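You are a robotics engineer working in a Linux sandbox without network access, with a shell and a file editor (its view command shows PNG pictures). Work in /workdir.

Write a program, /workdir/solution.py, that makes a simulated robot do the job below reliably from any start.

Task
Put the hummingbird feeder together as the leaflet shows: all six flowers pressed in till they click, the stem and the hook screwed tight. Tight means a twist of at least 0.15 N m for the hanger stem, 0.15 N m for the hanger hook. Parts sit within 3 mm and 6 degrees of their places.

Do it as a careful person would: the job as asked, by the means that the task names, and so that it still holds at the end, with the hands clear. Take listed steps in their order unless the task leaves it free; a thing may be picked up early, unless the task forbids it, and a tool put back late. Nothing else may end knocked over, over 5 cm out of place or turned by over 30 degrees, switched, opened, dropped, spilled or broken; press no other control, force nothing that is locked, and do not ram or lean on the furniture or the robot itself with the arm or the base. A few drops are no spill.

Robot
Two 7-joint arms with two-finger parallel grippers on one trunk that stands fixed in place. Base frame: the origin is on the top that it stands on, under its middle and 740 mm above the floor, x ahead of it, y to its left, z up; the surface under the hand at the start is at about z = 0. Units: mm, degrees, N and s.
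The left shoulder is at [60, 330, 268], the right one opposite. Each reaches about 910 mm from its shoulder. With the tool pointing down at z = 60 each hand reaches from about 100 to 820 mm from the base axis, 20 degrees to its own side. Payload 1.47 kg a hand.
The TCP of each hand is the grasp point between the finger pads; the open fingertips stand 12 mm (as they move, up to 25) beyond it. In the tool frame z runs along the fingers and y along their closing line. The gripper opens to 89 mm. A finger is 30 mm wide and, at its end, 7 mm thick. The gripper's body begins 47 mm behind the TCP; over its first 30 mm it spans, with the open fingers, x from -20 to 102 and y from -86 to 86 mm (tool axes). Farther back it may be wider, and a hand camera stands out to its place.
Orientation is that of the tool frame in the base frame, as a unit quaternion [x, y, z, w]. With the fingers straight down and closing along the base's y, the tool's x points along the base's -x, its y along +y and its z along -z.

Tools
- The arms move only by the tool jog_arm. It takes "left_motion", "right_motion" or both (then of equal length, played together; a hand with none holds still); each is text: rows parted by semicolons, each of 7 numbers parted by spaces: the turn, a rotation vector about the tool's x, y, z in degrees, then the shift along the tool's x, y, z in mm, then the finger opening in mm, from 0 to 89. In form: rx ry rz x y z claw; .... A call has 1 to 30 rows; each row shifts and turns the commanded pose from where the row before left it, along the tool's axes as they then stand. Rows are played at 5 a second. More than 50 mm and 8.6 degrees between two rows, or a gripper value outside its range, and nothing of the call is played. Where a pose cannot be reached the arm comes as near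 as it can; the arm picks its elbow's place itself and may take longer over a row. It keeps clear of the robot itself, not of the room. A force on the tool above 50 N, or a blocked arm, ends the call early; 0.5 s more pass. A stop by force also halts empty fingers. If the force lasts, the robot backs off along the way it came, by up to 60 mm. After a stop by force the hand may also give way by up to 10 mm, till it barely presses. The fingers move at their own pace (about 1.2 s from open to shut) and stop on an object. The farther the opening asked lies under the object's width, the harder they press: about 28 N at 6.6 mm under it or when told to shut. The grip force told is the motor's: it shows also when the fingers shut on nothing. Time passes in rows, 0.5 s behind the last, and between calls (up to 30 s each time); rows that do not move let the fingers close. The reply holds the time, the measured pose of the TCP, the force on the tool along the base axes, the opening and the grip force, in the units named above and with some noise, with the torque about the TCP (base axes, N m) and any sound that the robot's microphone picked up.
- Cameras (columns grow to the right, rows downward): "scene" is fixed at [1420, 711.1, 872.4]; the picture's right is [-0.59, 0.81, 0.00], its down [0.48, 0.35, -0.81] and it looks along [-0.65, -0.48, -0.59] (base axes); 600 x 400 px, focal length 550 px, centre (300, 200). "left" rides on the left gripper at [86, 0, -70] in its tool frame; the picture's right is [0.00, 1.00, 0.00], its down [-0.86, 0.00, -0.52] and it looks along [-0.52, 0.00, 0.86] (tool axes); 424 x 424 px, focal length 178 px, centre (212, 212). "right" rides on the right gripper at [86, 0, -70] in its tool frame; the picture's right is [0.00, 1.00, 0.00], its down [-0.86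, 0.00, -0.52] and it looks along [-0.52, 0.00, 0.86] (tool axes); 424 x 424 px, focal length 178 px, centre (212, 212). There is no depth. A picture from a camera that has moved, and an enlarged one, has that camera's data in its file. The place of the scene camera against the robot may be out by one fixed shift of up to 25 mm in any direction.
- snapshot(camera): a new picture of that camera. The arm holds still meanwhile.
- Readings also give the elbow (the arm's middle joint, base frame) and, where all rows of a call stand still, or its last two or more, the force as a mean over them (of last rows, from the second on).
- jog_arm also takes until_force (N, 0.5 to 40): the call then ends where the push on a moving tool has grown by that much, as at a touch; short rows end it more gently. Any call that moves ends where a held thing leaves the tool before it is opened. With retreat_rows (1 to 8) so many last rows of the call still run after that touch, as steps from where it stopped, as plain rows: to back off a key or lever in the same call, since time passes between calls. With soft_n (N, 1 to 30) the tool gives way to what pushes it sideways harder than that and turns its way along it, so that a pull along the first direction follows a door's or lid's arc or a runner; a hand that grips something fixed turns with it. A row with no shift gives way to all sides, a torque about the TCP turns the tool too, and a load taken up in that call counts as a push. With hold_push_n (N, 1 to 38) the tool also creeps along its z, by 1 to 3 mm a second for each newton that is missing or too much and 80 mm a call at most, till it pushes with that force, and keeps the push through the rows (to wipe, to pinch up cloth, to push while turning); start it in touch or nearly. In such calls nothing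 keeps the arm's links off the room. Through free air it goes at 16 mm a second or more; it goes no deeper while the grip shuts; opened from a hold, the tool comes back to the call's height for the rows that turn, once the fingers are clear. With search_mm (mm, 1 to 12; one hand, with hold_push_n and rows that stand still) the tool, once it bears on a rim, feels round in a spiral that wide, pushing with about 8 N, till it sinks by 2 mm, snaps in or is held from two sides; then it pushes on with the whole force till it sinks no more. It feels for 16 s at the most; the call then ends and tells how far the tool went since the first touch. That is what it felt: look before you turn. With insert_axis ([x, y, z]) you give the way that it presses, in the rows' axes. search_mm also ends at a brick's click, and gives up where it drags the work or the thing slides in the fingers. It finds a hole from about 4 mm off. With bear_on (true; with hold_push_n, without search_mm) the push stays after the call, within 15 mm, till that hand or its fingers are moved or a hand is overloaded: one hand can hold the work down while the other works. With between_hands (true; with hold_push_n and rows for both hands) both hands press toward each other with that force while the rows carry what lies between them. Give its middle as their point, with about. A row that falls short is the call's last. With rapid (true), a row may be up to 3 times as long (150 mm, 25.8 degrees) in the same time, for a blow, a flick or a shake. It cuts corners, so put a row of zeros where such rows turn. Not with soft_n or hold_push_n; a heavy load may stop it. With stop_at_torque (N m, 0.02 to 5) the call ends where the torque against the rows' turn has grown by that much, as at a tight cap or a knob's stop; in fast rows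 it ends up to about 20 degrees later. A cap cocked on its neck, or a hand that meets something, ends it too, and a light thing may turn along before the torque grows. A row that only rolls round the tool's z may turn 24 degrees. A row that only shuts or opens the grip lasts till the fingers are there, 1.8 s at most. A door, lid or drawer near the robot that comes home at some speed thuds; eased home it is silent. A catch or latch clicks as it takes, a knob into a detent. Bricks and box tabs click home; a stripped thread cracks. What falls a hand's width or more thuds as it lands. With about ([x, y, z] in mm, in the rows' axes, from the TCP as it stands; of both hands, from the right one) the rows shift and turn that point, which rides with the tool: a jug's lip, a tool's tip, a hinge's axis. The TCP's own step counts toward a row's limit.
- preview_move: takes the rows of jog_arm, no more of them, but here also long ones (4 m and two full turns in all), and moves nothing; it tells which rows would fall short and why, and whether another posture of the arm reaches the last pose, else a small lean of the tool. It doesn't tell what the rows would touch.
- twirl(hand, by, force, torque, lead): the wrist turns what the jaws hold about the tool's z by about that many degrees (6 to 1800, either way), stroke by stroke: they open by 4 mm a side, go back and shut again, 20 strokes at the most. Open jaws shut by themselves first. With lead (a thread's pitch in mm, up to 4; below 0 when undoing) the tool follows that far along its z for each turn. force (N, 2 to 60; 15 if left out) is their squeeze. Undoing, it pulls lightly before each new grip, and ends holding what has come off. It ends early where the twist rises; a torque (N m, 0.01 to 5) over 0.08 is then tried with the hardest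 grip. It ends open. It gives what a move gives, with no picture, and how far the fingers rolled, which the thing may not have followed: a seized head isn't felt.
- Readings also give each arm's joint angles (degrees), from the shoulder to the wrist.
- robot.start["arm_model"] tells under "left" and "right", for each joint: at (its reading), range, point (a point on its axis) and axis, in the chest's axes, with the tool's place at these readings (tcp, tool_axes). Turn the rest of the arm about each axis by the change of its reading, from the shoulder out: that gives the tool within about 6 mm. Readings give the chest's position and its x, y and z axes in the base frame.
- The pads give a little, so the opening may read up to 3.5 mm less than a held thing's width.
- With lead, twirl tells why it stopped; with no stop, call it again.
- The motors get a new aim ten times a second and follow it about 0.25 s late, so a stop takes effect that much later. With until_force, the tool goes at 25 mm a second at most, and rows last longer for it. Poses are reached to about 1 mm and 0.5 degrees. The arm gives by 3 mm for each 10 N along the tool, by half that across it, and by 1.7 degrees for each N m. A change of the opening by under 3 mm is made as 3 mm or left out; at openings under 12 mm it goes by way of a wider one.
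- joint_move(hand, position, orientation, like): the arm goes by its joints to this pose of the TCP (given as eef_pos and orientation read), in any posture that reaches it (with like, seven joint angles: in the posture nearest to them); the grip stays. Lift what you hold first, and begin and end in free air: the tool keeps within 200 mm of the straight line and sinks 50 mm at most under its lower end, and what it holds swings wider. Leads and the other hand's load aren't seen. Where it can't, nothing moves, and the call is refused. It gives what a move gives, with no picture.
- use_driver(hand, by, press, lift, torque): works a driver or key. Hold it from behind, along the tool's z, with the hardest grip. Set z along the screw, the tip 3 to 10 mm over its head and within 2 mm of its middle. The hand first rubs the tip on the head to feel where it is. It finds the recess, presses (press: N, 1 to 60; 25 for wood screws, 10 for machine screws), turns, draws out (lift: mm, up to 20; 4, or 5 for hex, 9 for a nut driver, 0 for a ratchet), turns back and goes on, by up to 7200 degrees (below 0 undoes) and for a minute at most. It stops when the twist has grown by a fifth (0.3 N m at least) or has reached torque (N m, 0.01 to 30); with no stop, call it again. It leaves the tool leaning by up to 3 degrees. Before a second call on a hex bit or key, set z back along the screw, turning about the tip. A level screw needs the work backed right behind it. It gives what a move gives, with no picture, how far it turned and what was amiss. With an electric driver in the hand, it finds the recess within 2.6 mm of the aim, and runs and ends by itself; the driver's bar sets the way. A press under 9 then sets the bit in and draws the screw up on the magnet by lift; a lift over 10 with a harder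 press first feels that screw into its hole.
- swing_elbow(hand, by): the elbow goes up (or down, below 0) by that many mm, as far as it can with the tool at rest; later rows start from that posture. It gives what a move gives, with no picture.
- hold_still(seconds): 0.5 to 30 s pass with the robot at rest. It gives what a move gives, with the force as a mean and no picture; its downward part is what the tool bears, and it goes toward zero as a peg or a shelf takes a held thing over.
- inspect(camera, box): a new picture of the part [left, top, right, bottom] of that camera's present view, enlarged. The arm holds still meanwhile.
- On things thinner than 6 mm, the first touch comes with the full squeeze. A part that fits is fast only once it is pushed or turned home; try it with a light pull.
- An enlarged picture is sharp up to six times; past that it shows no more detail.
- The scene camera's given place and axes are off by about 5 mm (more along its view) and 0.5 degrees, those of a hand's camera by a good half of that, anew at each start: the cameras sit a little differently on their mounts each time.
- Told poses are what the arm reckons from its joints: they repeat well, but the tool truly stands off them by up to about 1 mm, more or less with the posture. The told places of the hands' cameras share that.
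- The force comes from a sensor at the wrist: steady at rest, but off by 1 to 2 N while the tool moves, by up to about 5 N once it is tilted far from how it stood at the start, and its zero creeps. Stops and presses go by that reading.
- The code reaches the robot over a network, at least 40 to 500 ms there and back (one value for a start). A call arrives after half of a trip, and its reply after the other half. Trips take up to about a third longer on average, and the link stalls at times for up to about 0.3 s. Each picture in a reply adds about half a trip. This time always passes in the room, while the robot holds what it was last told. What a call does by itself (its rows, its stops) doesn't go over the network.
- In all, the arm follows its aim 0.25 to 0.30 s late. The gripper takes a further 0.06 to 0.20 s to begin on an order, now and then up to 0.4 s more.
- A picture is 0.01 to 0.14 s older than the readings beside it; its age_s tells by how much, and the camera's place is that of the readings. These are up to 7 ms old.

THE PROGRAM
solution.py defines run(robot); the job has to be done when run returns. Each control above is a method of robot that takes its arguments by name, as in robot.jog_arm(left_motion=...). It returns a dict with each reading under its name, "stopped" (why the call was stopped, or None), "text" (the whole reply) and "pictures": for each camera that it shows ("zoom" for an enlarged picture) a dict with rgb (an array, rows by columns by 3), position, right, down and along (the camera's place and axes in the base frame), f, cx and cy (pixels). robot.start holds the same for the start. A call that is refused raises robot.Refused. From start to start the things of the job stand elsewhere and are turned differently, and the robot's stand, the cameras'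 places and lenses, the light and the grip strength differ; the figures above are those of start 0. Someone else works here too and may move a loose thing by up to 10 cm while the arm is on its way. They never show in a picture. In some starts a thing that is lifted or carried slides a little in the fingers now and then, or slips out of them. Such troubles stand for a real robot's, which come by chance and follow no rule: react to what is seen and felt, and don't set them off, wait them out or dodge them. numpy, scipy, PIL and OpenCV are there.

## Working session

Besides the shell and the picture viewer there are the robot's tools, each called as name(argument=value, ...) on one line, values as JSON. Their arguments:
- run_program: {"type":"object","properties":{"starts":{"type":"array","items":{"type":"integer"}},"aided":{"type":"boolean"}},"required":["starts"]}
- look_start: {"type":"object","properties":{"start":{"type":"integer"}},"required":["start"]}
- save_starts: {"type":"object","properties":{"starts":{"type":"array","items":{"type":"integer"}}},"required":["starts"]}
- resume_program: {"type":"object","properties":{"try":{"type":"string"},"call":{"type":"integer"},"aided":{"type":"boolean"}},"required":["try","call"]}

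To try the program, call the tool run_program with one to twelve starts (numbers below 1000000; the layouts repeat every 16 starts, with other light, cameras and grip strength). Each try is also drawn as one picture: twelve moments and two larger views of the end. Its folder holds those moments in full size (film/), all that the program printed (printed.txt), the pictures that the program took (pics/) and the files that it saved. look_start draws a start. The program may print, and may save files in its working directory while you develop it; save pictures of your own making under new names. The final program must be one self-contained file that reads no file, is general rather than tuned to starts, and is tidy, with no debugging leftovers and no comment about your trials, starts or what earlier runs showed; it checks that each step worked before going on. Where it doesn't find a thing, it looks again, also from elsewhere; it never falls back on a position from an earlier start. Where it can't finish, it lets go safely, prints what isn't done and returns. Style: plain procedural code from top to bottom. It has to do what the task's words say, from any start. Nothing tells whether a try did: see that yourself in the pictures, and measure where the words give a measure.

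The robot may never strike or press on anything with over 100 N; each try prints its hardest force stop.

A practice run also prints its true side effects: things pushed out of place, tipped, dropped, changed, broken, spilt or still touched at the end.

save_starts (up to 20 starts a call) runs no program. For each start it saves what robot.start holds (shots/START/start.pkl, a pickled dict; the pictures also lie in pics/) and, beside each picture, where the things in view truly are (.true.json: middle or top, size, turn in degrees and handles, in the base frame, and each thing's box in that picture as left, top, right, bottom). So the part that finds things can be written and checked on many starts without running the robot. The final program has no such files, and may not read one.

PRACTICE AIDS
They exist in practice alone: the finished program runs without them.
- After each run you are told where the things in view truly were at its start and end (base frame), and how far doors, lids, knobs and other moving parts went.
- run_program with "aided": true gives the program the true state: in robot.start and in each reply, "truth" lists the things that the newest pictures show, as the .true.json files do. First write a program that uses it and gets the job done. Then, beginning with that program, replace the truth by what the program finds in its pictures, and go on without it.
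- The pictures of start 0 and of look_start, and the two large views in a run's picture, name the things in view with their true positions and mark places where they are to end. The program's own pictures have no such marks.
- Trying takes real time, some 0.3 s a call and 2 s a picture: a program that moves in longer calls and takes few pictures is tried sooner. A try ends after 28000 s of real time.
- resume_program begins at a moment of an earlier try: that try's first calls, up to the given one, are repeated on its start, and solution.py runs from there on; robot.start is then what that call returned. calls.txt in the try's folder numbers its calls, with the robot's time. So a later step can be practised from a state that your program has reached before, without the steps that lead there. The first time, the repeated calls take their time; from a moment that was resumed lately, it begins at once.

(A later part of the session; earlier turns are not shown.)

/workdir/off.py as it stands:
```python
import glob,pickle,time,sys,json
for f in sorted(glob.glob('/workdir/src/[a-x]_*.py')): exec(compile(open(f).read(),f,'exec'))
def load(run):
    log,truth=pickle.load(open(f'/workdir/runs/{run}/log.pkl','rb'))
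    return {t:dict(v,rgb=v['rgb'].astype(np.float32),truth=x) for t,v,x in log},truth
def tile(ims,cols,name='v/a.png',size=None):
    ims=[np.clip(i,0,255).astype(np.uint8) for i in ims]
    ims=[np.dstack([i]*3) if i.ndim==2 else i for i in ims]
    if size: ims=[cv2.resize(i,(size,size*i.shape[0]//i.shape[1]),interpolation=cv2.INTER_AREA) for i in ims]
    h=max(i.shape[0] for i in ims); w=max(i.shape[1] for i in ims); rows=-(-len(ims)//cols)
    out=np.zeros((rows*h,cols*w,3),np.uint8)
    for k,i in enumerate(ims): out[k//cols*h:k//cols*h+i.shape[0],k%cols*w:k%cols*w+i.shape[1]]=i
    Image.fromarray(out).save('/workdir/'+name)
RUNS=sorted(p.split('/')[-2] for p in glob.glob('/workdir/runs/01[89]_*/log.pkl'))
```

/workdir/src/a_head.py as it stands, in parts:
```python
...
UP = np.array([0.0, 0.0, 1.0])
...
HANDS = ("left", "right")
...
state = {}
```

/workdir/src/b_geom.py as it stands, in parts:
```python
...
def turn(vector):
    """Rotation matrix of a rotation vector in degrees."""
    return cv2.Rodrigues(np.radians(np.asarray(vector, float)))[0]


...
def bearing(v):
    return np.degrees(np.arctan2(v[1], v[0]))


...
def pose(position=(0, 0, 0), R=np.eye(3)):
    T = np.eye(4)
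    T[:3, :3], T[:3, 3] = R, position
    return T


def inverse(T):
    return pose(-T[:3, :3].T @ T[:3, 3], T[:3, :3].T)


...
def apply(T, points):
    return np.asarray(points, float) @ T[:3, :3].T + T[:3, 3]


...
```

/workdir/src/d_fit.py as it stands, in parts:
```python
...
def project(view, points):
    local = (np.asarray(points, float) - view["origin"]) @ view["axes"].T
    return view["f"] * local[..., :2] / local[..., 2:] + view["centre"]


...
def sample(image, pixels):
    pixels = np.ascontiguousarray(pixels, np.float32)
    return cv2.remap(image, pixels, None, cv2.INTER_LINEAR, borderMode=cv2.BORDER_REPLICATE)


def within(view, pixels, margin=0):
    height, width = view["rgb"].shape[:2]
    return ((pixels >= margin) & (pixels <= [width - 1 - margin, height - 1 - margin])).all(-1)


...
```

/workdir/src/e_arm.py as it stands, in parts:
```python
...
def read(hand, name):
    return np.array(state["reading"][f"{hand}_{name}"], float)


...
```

View /workdir/v/a.png

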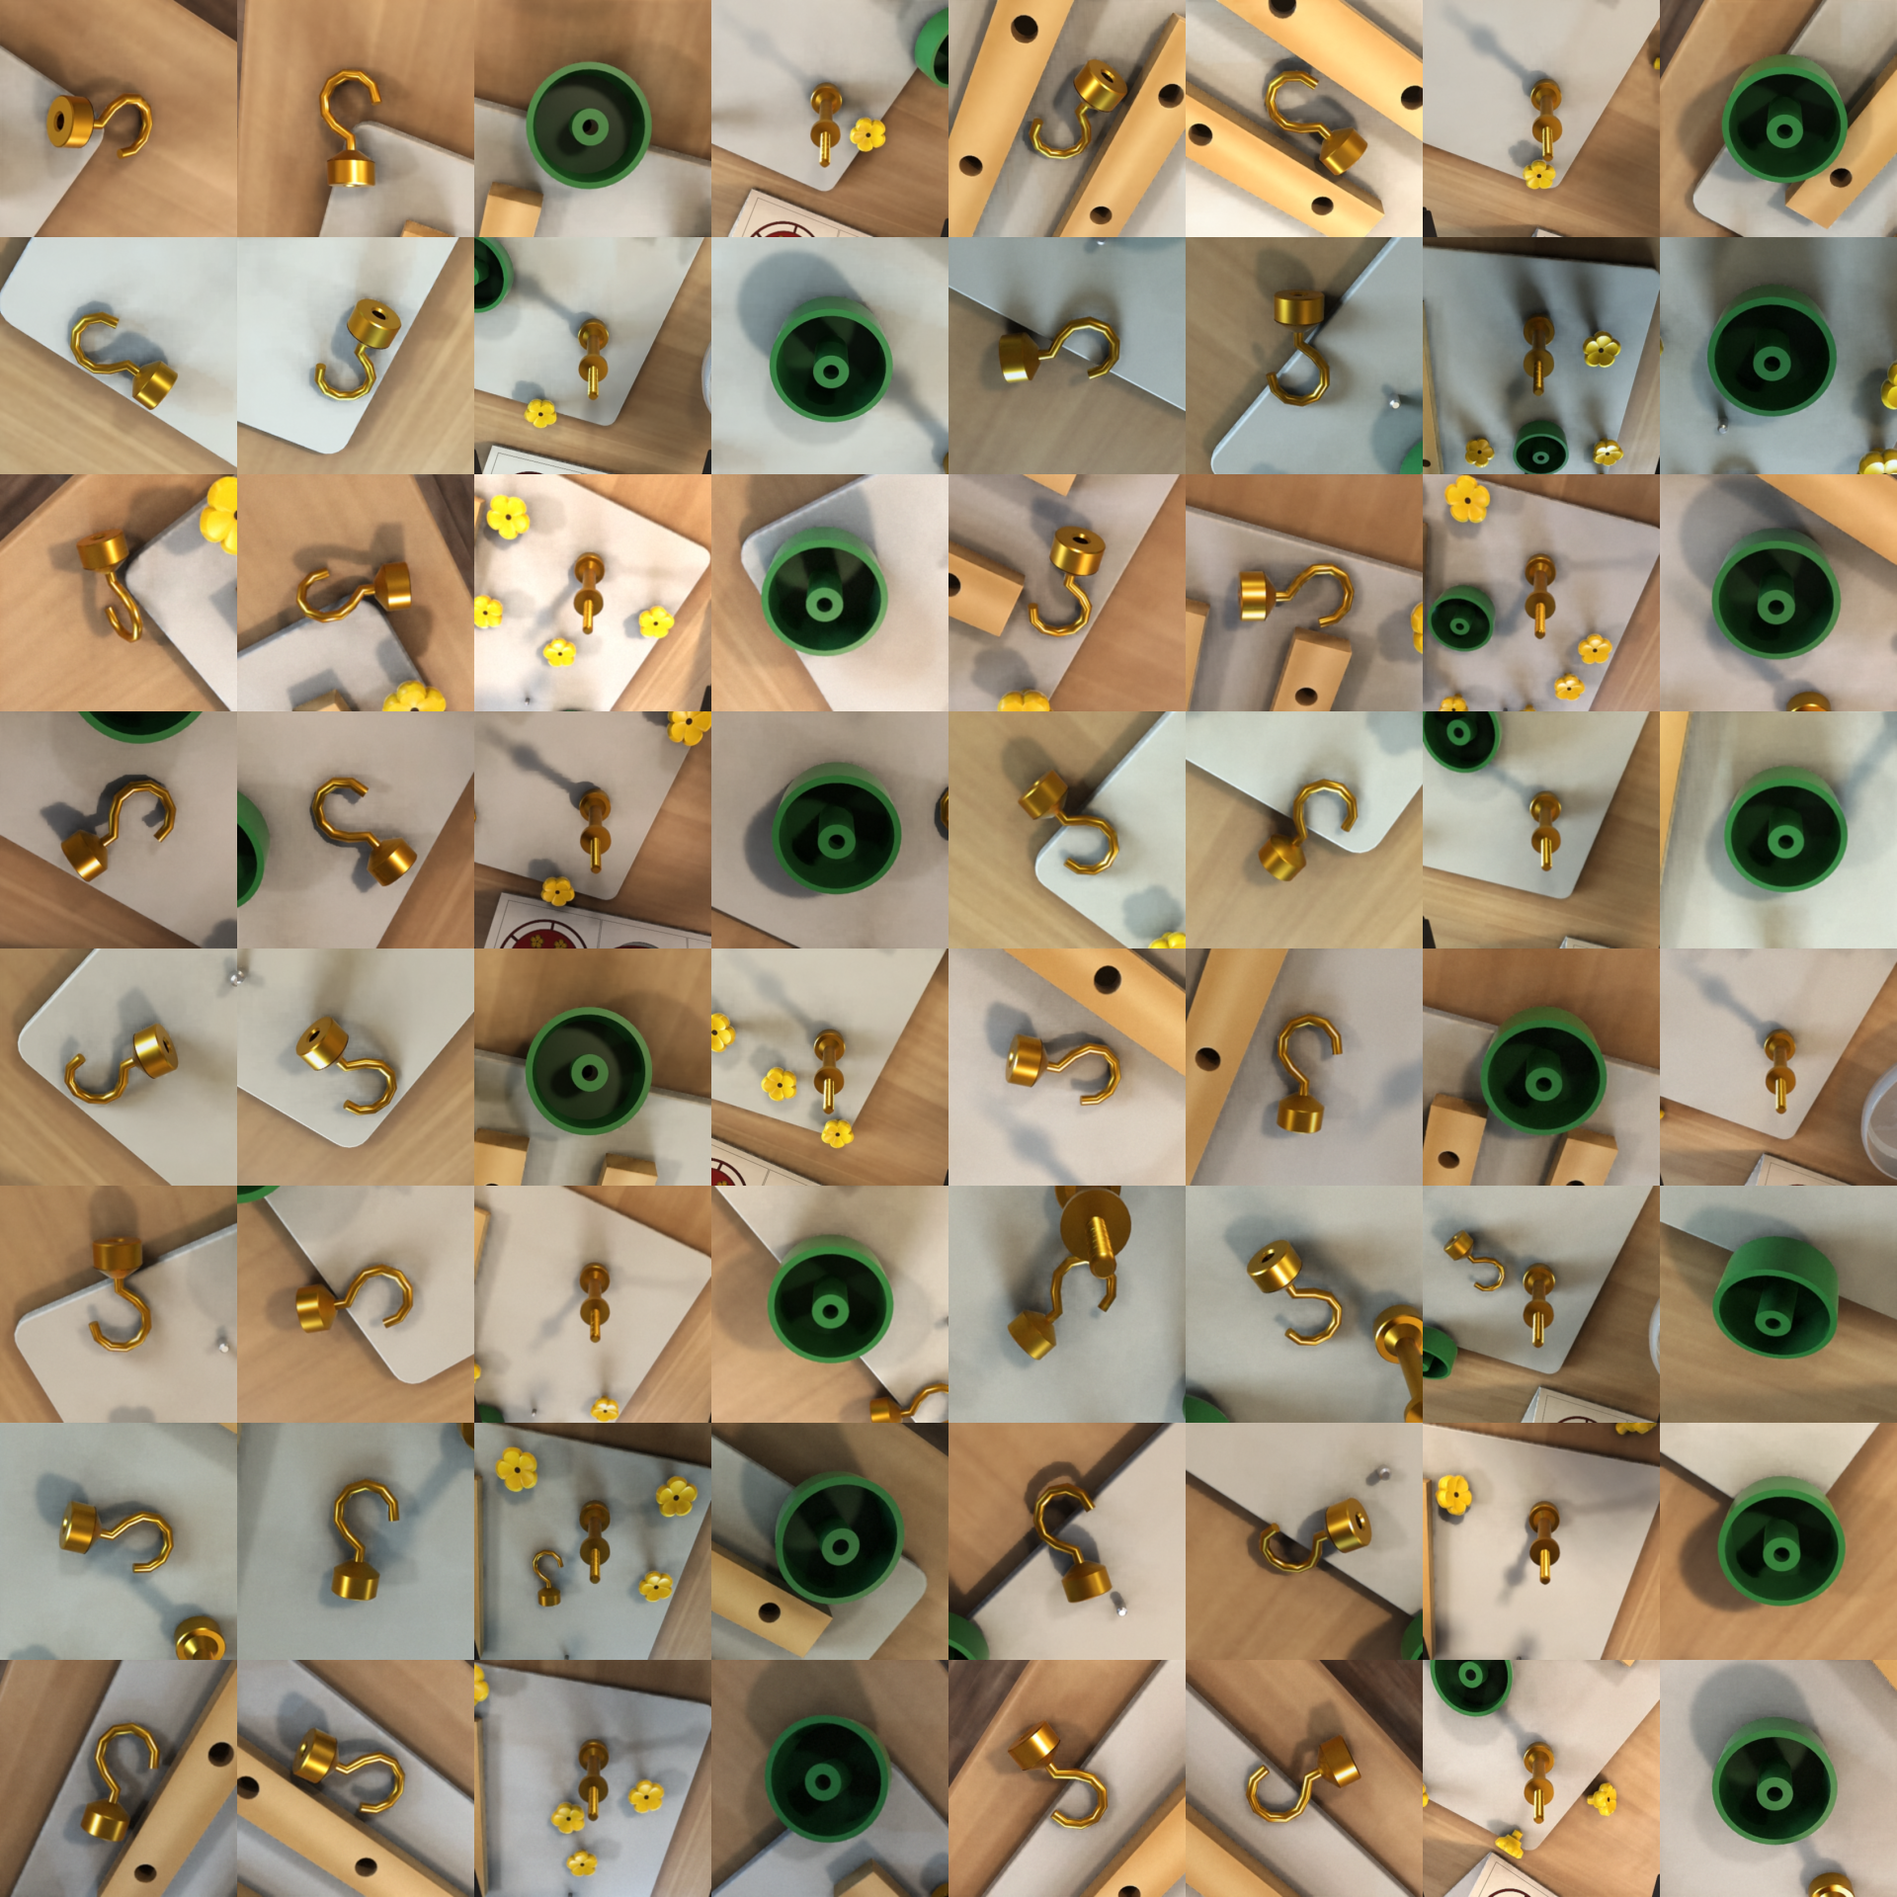

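```bash
cd /workdir; cat > t1.py <<'EOF'
exec(open('/workdir/off.py').read())
# mean picture of the peg board and leaflet in their own frames
ims=[]
for name,views,zs,ext in(('peg',('C','D'),(10,24),190),('leaflet',('A',),(0,),260)):
  for z in zs:
    acc=[]
    for r in RUNS:
        L,T=load(r); b=[t for t in T if name in t['name']][0]
        P=pose([*b['centre'][:2],0],turn(UP*(b['yaw']-90)))
        g=np.arange(-ext,ext,ext/380); X,Y=np.meshgrid(g,g,indexing='ij'); pts=apply(P,np.dstack([X,Y,0*X+z]))
        for k in views: acc.append(sample(L[k]['rgb'],project(L[k],pts)))
    m=np.median(acc,0)
    for t in range(-250,251,50):
        i=int((t+ext)*380/ext)
        if 0<=i<760: m[i,::6]=(0,0,255); m[::6,i]=(0,0,255)
    ims.append(m)
tile(ims,3)
L,T=load(RUNS[0]); print([(t['name'],t['size']) for t in T if 'board' in t['name'] or 'leaf' in t['name']])
print({tuple(t['size']) for r in RUNS for t in load(r)[1] if 'board' in t['name'] or 'leaf' in t['name']})
EOF
python3 t1.py
```

```text
[('feeder leaflet', [420.0, 193.0, 265.0]), ('white peg board', [280.0, 330.0, 24.0]), ('white cutting board', [280.0, 330.0, 10.0])]
{(420.0, 193.0, 265.0), (280.0, 330.0, 10.0), (280.0, 330.0, 24.0)}
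```

View /workdir/v/a.png

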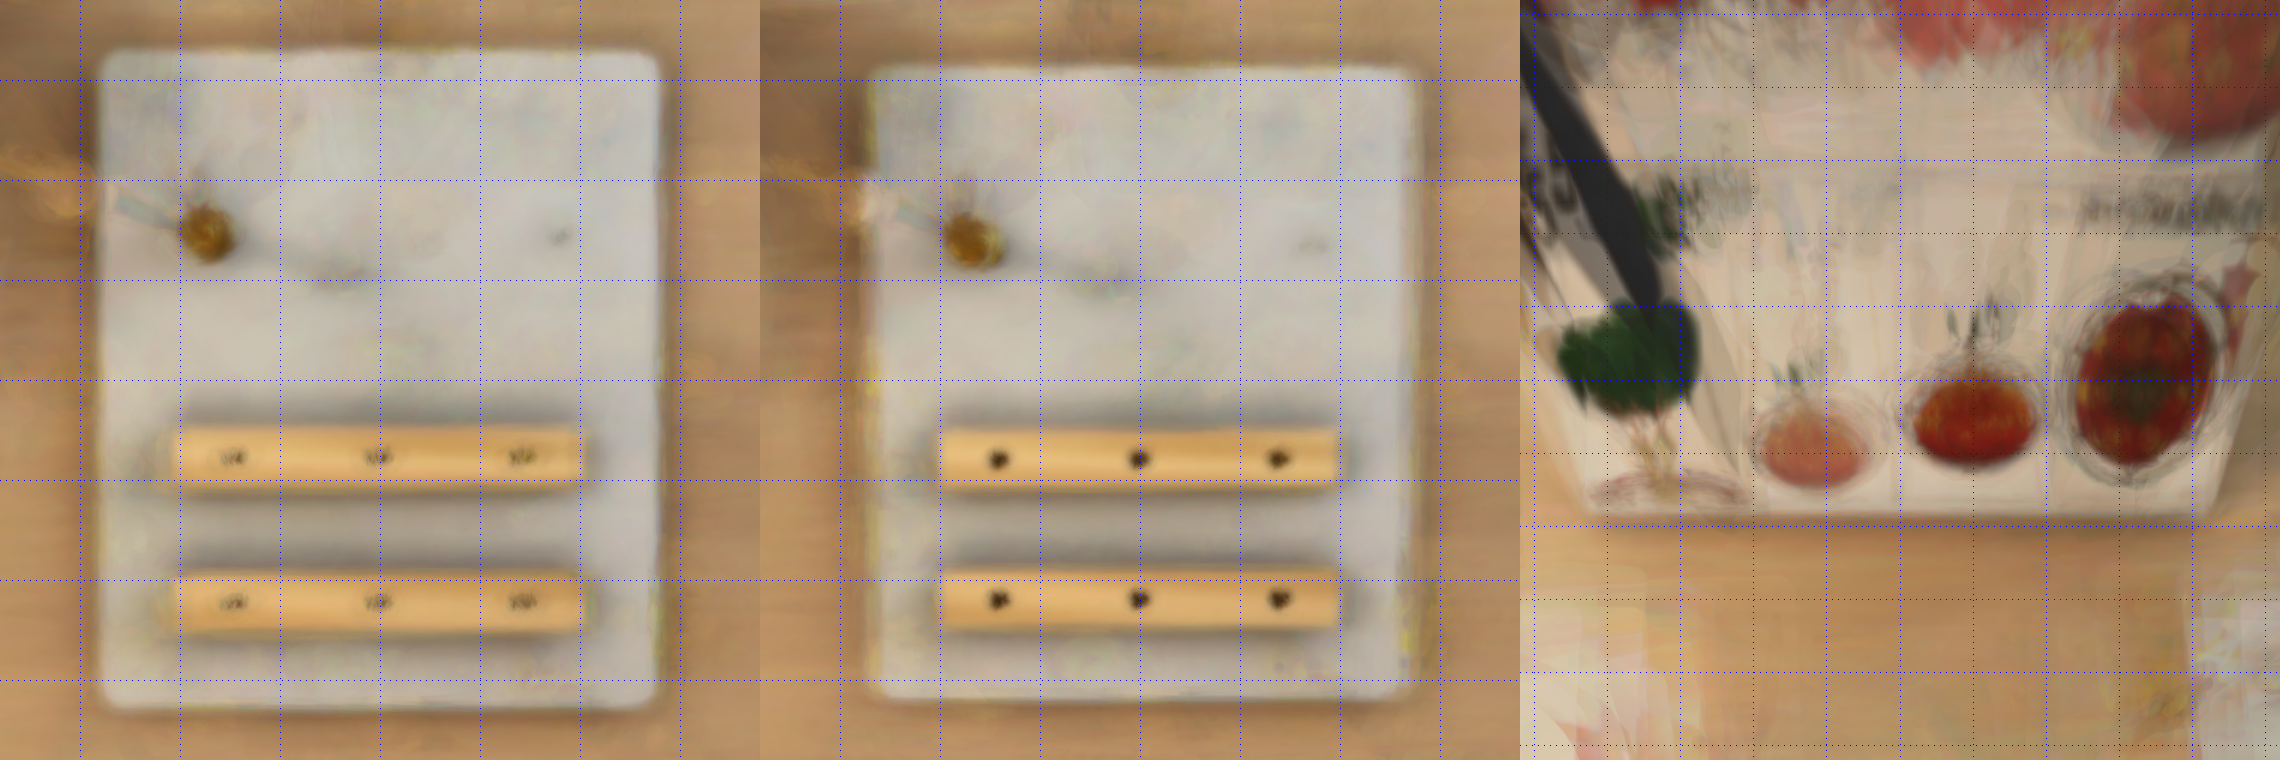

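```bash
cd /workdir
cat > src/g_survey.py <<'EOF'


# ---------------------------------------------------------------- finding the boards and the leaflet

def table_grid(z):
    x, y = np.meshgrid(np.arange(100, 900, 2.0), np.arange(-760, 760, 2.0), indexing="ij")
    return np.dstack([x, y, 0 * x + z])


def seen_from_above(view, z):
    """A picture laid on the table at a height, and where it shows anything."""
    grid = table_grid(z)
    pixels = project(view, grid)
    colours = sample(view["rgb"], pixels) + 1
    shown = within(view, pixels) & (pixels[..., 1] < 335) & ((grid - view["origin"]) @ view["axes"][2] > 0)
    return colours, shown & (colours.max(2) > 0.4 * np.median(colours[shown].max(1)))


def whiteness(view, z):
    """A map of the table: 1 where it is white, -1 where it is wood, 0 where it is not seen."""
    colours, shown = seen_from_above(view, z)
    blue = np.log(colours[..., 2] / colours[..., 0])
    return np.clip((blue - np.percentile(blue[shown], 25) - 0.27) / 0.1, -1, 1) * shown


def balance(view):
    """Learn a camera's colour cast from the white things on the table."""
    colours = seen_from_above(view, 10)[0]
    white = np.median(colours[(whiteness(view, 10) > 0.9) & (colours.max(2) < 250)], axis=0)
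    state["white"][view["hand"]] *= white / white.mean()


def match_patches(chart, patches):
    """The pose at which rectangles (x from, x to, y from, y to, value) fit a map best, and how well."""
    x, y = np.meshgrid(*2 * [np.arange(-240, 241, 2.0)], indexing="ij")
    pattern = np.zeros(x.shape, np.float32)
    for x0, x1, y0, y1, value in patches:
        pattern[(x > x0) & (x < x1) & (y > y0) & (y < y1)] = value
    best = (0, pose())
    for yaw in range(-30, 31):
        turned = cv2.warpAffine(pattern, cv2.getRotationMatrix2D((120, 120), yaw, 1), pattern.shape)
        scores = cv2.filter2D(chart, -1, turned, borderType=cv2.BORDER_CONSTANT) / np.abs(pattern).sum()
        place = np.unravel_index(scores.argmax(), scores.shape)
        if scores[place] > best[0]:
            best = (scores[place], pose([100 + 2 * place[0], 2 * place[1] - 760, 0], turn(UP * yaw)))
    return best


def find_fixtures(views):
    """Find the peg board and the foot of the leaflet in wide pictures."""
    board = [(-177, 177, -152, 152, -1), (-165, 165, -140, 140, 1), (-153, 153, -128, 128, 0),
             (15, 135, -110, 110, 0.3), (29, 51, -96, 96, -1), (99, 121, -96, 96, -1)]
    leaflet = [(-16, 16, -237, 237, -1), (-16, 0, -213, 213, 1)]
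    for name, z, patches in (("board", 10, board), ("leaflet", 0, leaflet)):
        chart = np.clip(sum(whiteness(view, z) for view in views), -1, 1).astype(np.float32)
        if name == "leaflet":
            chart[table_grid(0)[..., 0] > 520] = 0
        score, T = match_patches(chart, patches)
        state["score"][name] = score
        if score > 0.4:
            state["fixtures"][name] = T
EOF
cat > t2.py <<'EOF'
exec(open('/workdir/off.py').read())
ims=[]
for r in RUNS:
    L,T=load(r); state.update(white={h:np.ones(3) for h in HANDS},score={})
    out=r
    for ks in('AB','CD','ABCD'):
        state['fixtures']={}; t0=time.time(); find_fixtures([L[k] for k in ks])
        for n,key,off in(('board','peg',0),('leaflet','leaflet',92)):
            b=[t for t in T if key in t['name']][0]; P=pose([*b['centre'][:2],0],turn(UP*(b['yaw']-90)))@pose([off,0,0])
            F=state['fixtures'].get(n); E=inverse(P)@F if F is not None else None
            out+=' | %.2f '%state['score'][n]+('none' if F is None else '%3.0f %3.0f %2.0f'%(E[0,3],E[1,3],bearing(E[:3,0])))
    balance(L['A']); balance(L['C']); print(out,np.round(state['white']['left'],2).tolist(),'%.1f'%(time.time()-t0))
    ims.append(128+100*np.clip(sum(whiteness(L[k],0) for k in 'AB'),-1,1))
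tile(ims,4,size=450)
EOF
python3 t2.py
```

```text
018_start17 | 0.49  67 -660  5 | 0.80   5  -7 -0 | 0.70  -4   7 -0 | 0.82   0   2  1 | 0.65  -4   7 -0 | 0.85   2   3  1 [1.07, 1.01, 0.92] 2.2
018_start19 | 0.60   0 -633 -3 | 0.90   6   2  0 | 0.76   0  -3  0 | 0.83   4  -6  0 | 0.75   0  -3  0 | 0.90   4   0  0 [1.07, 1.01, 0.92] 2.2
018_start22 | 0.60   2 -535  1 | 0.78   1  -6  0 | 0.69  -6   1  0 | 0.81   1  -6  0 | 0.67  -6  -3  0 | 0.86   1  -4  0 [1.02, 1.02, 0.97] 1.9
018_start25 | 0.59   6  -3  0 | 0.74   5   1 -0 | 0.72   2   3  0 | 0.74   3   1 -0 | 0.69   2   1  0 | 0.85   3   3 -0 [1.0, 1.03, 0.97] 2.1
019_start18 | 0.55  17 -630 -2 | 0.85   6   5 -0 | 0.76  -0   4 -0 | 0.86   2   2 -0 | 0.74  -0   2  1 | 0.91   4   5 -0 [1.09, 0.99, 0.92] 2.0
019_start20 | 0.54  -5 -651  0 | 0.88  -0   4  1 | 0.70  -1   5  0 | 0.82   2  -6  1 | 0.67  -1   3  0 | 0.90   1  -0 -0 [1.08, 0.98, 0.94] 1.9
019_start21 | 0.67   1  -3  0 | 0.82   3   4  0 | 0.71   1  -3  0 | 0.83  15  -7  5 | 0.75   1  -3  0 | 0.70   5   0  1 [1.1, 1.0, 0.9] 1.9
019_start23 | 0.51  -1  -3 -0 | 0.84   0   1  0 | 0.74  -1  -1 -0 | 0.65   0  57  0 | 0.72  -1  -1 -0 | 0.85   0  -1  0 [1.04, 1.03, 0.93] 2.0
019_start24 | 0.50 -54 -597 -6 | 0.65  -4 -31 -0 | 0.75  -3   3  0 | 0.85   0  -1 -0 | 0.68  -3   1  0 | 0.85  -2  -1 -1 [1.09, 1.01, 0.89] 2.0
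019_start26 | 0.58  12 -535  2 | 0.74  -6  -9 -1 | 0.72  -4   1  0 | 0.79   0  -3 -0 | 0.66  -4  -1  0 | 0.81  -4  -3 -1 [1.11, 1.0, 0.89] 2.0
019_start27 | 0.44  -6 -645 -3 | 0.66   2  -4 -0 | 0.75  -1  -1  0 | 0.83   4  -2 -0 | 0.68  -1  -1 -1 | 0.86   2  -0 -0 [1.12, 1.0, 0.88] 1.9
019_start28 | 0.48  -5  -5 -0 | 0.81   1  -0  1 | 0.67   1   1 -1 | 0.74   1   2  1 | 0.64   1  -1 -1 | 0.86   1   2  1 [1.05, 1.03, 0.93] 1.9
019_start29 | 0.59  22 -601  6 | 0.91   3  -1 -1 | 0.71   2  -3  1 | 0.78   3   1 -1 | 0.72   2  -3  1 | 0.94   3  -3 -1 [1.04, 1.03, 0.93] 2.0
019_start30 | 0.67   0  -3  0 | 0.90  -1   5  0 | 0.74   0  -3  0 | 0.81  -1  -7  0 | 0.75   0  -3  0 | 0.92  -0  -5  0 [1.08, 1.01, 0.91] 2.0
019_start31 | 0.56  -4  -5  0 | 0.90  -2  -4 -0 | 0.75   0   1  0 | 0.74   3   7 -0 | 0.70  -2  -1  0 | 0.88  -1   1 -0 [1.01, 1.0, 0.99] 2.0
019_start32 | 0.51  14 -651  5 | 0.84  -3   2  0 | 0.76  -4   3  0 | 0.82  -1  -2  1 | 0.74  -4   1  0 | 0.90  -3  -2  0 [1.09, 0.99, 0.91] 2.0
```

View /workdir/v/a.png

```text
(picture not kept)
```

```bash
cd /workdir; cat >> off.py <<'EOF'
def prep(r):
    L,T=load(r); state.update(white={h:np.ones(3) for h in HANDS},score={},fixtures={},mount={h:np.zeros(6) for h in HANDS})
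    balance(L['A']); balance(L['C'])
    for v in L.values(): v['rgb']=(v['rgb']/state['white'][v['hand']]).astype(np.float32)
    return L,T
EOF
cat > t3.py <<'EOF'
exec(open('/workdir/off.py').read())
ims=[]
def vis(rgb):
    r,g,b=np.moveaxis(rgb+2,2,0); q=b/g; o=rgb.copy()
    o[q<.55]=(0,200,255); o[q<.47]=(0,0,255); o[q<.40]=(255,0,255); o[q<.3]=(255,255,255); return o
for r in RUNS:
    L,T=prep(r); fl=[k for k in L if k.startswith('flower') and k.endswith('b')]; fl.sort(key=lambda k:L[k]['truth']['centre'][2]-L[k]['truth']['tilt'])
    ims+=[vis(L[k]['rgb']) for k in L if k.startswith(('hook','stem')) and k.endswith('a')]+[vis(L[fl[0]]['rgb']),L[fl[0]]['rgb']]
tile(ims,8,size=240)
EOF
python3 t3.py
```

```text
(no output)
```

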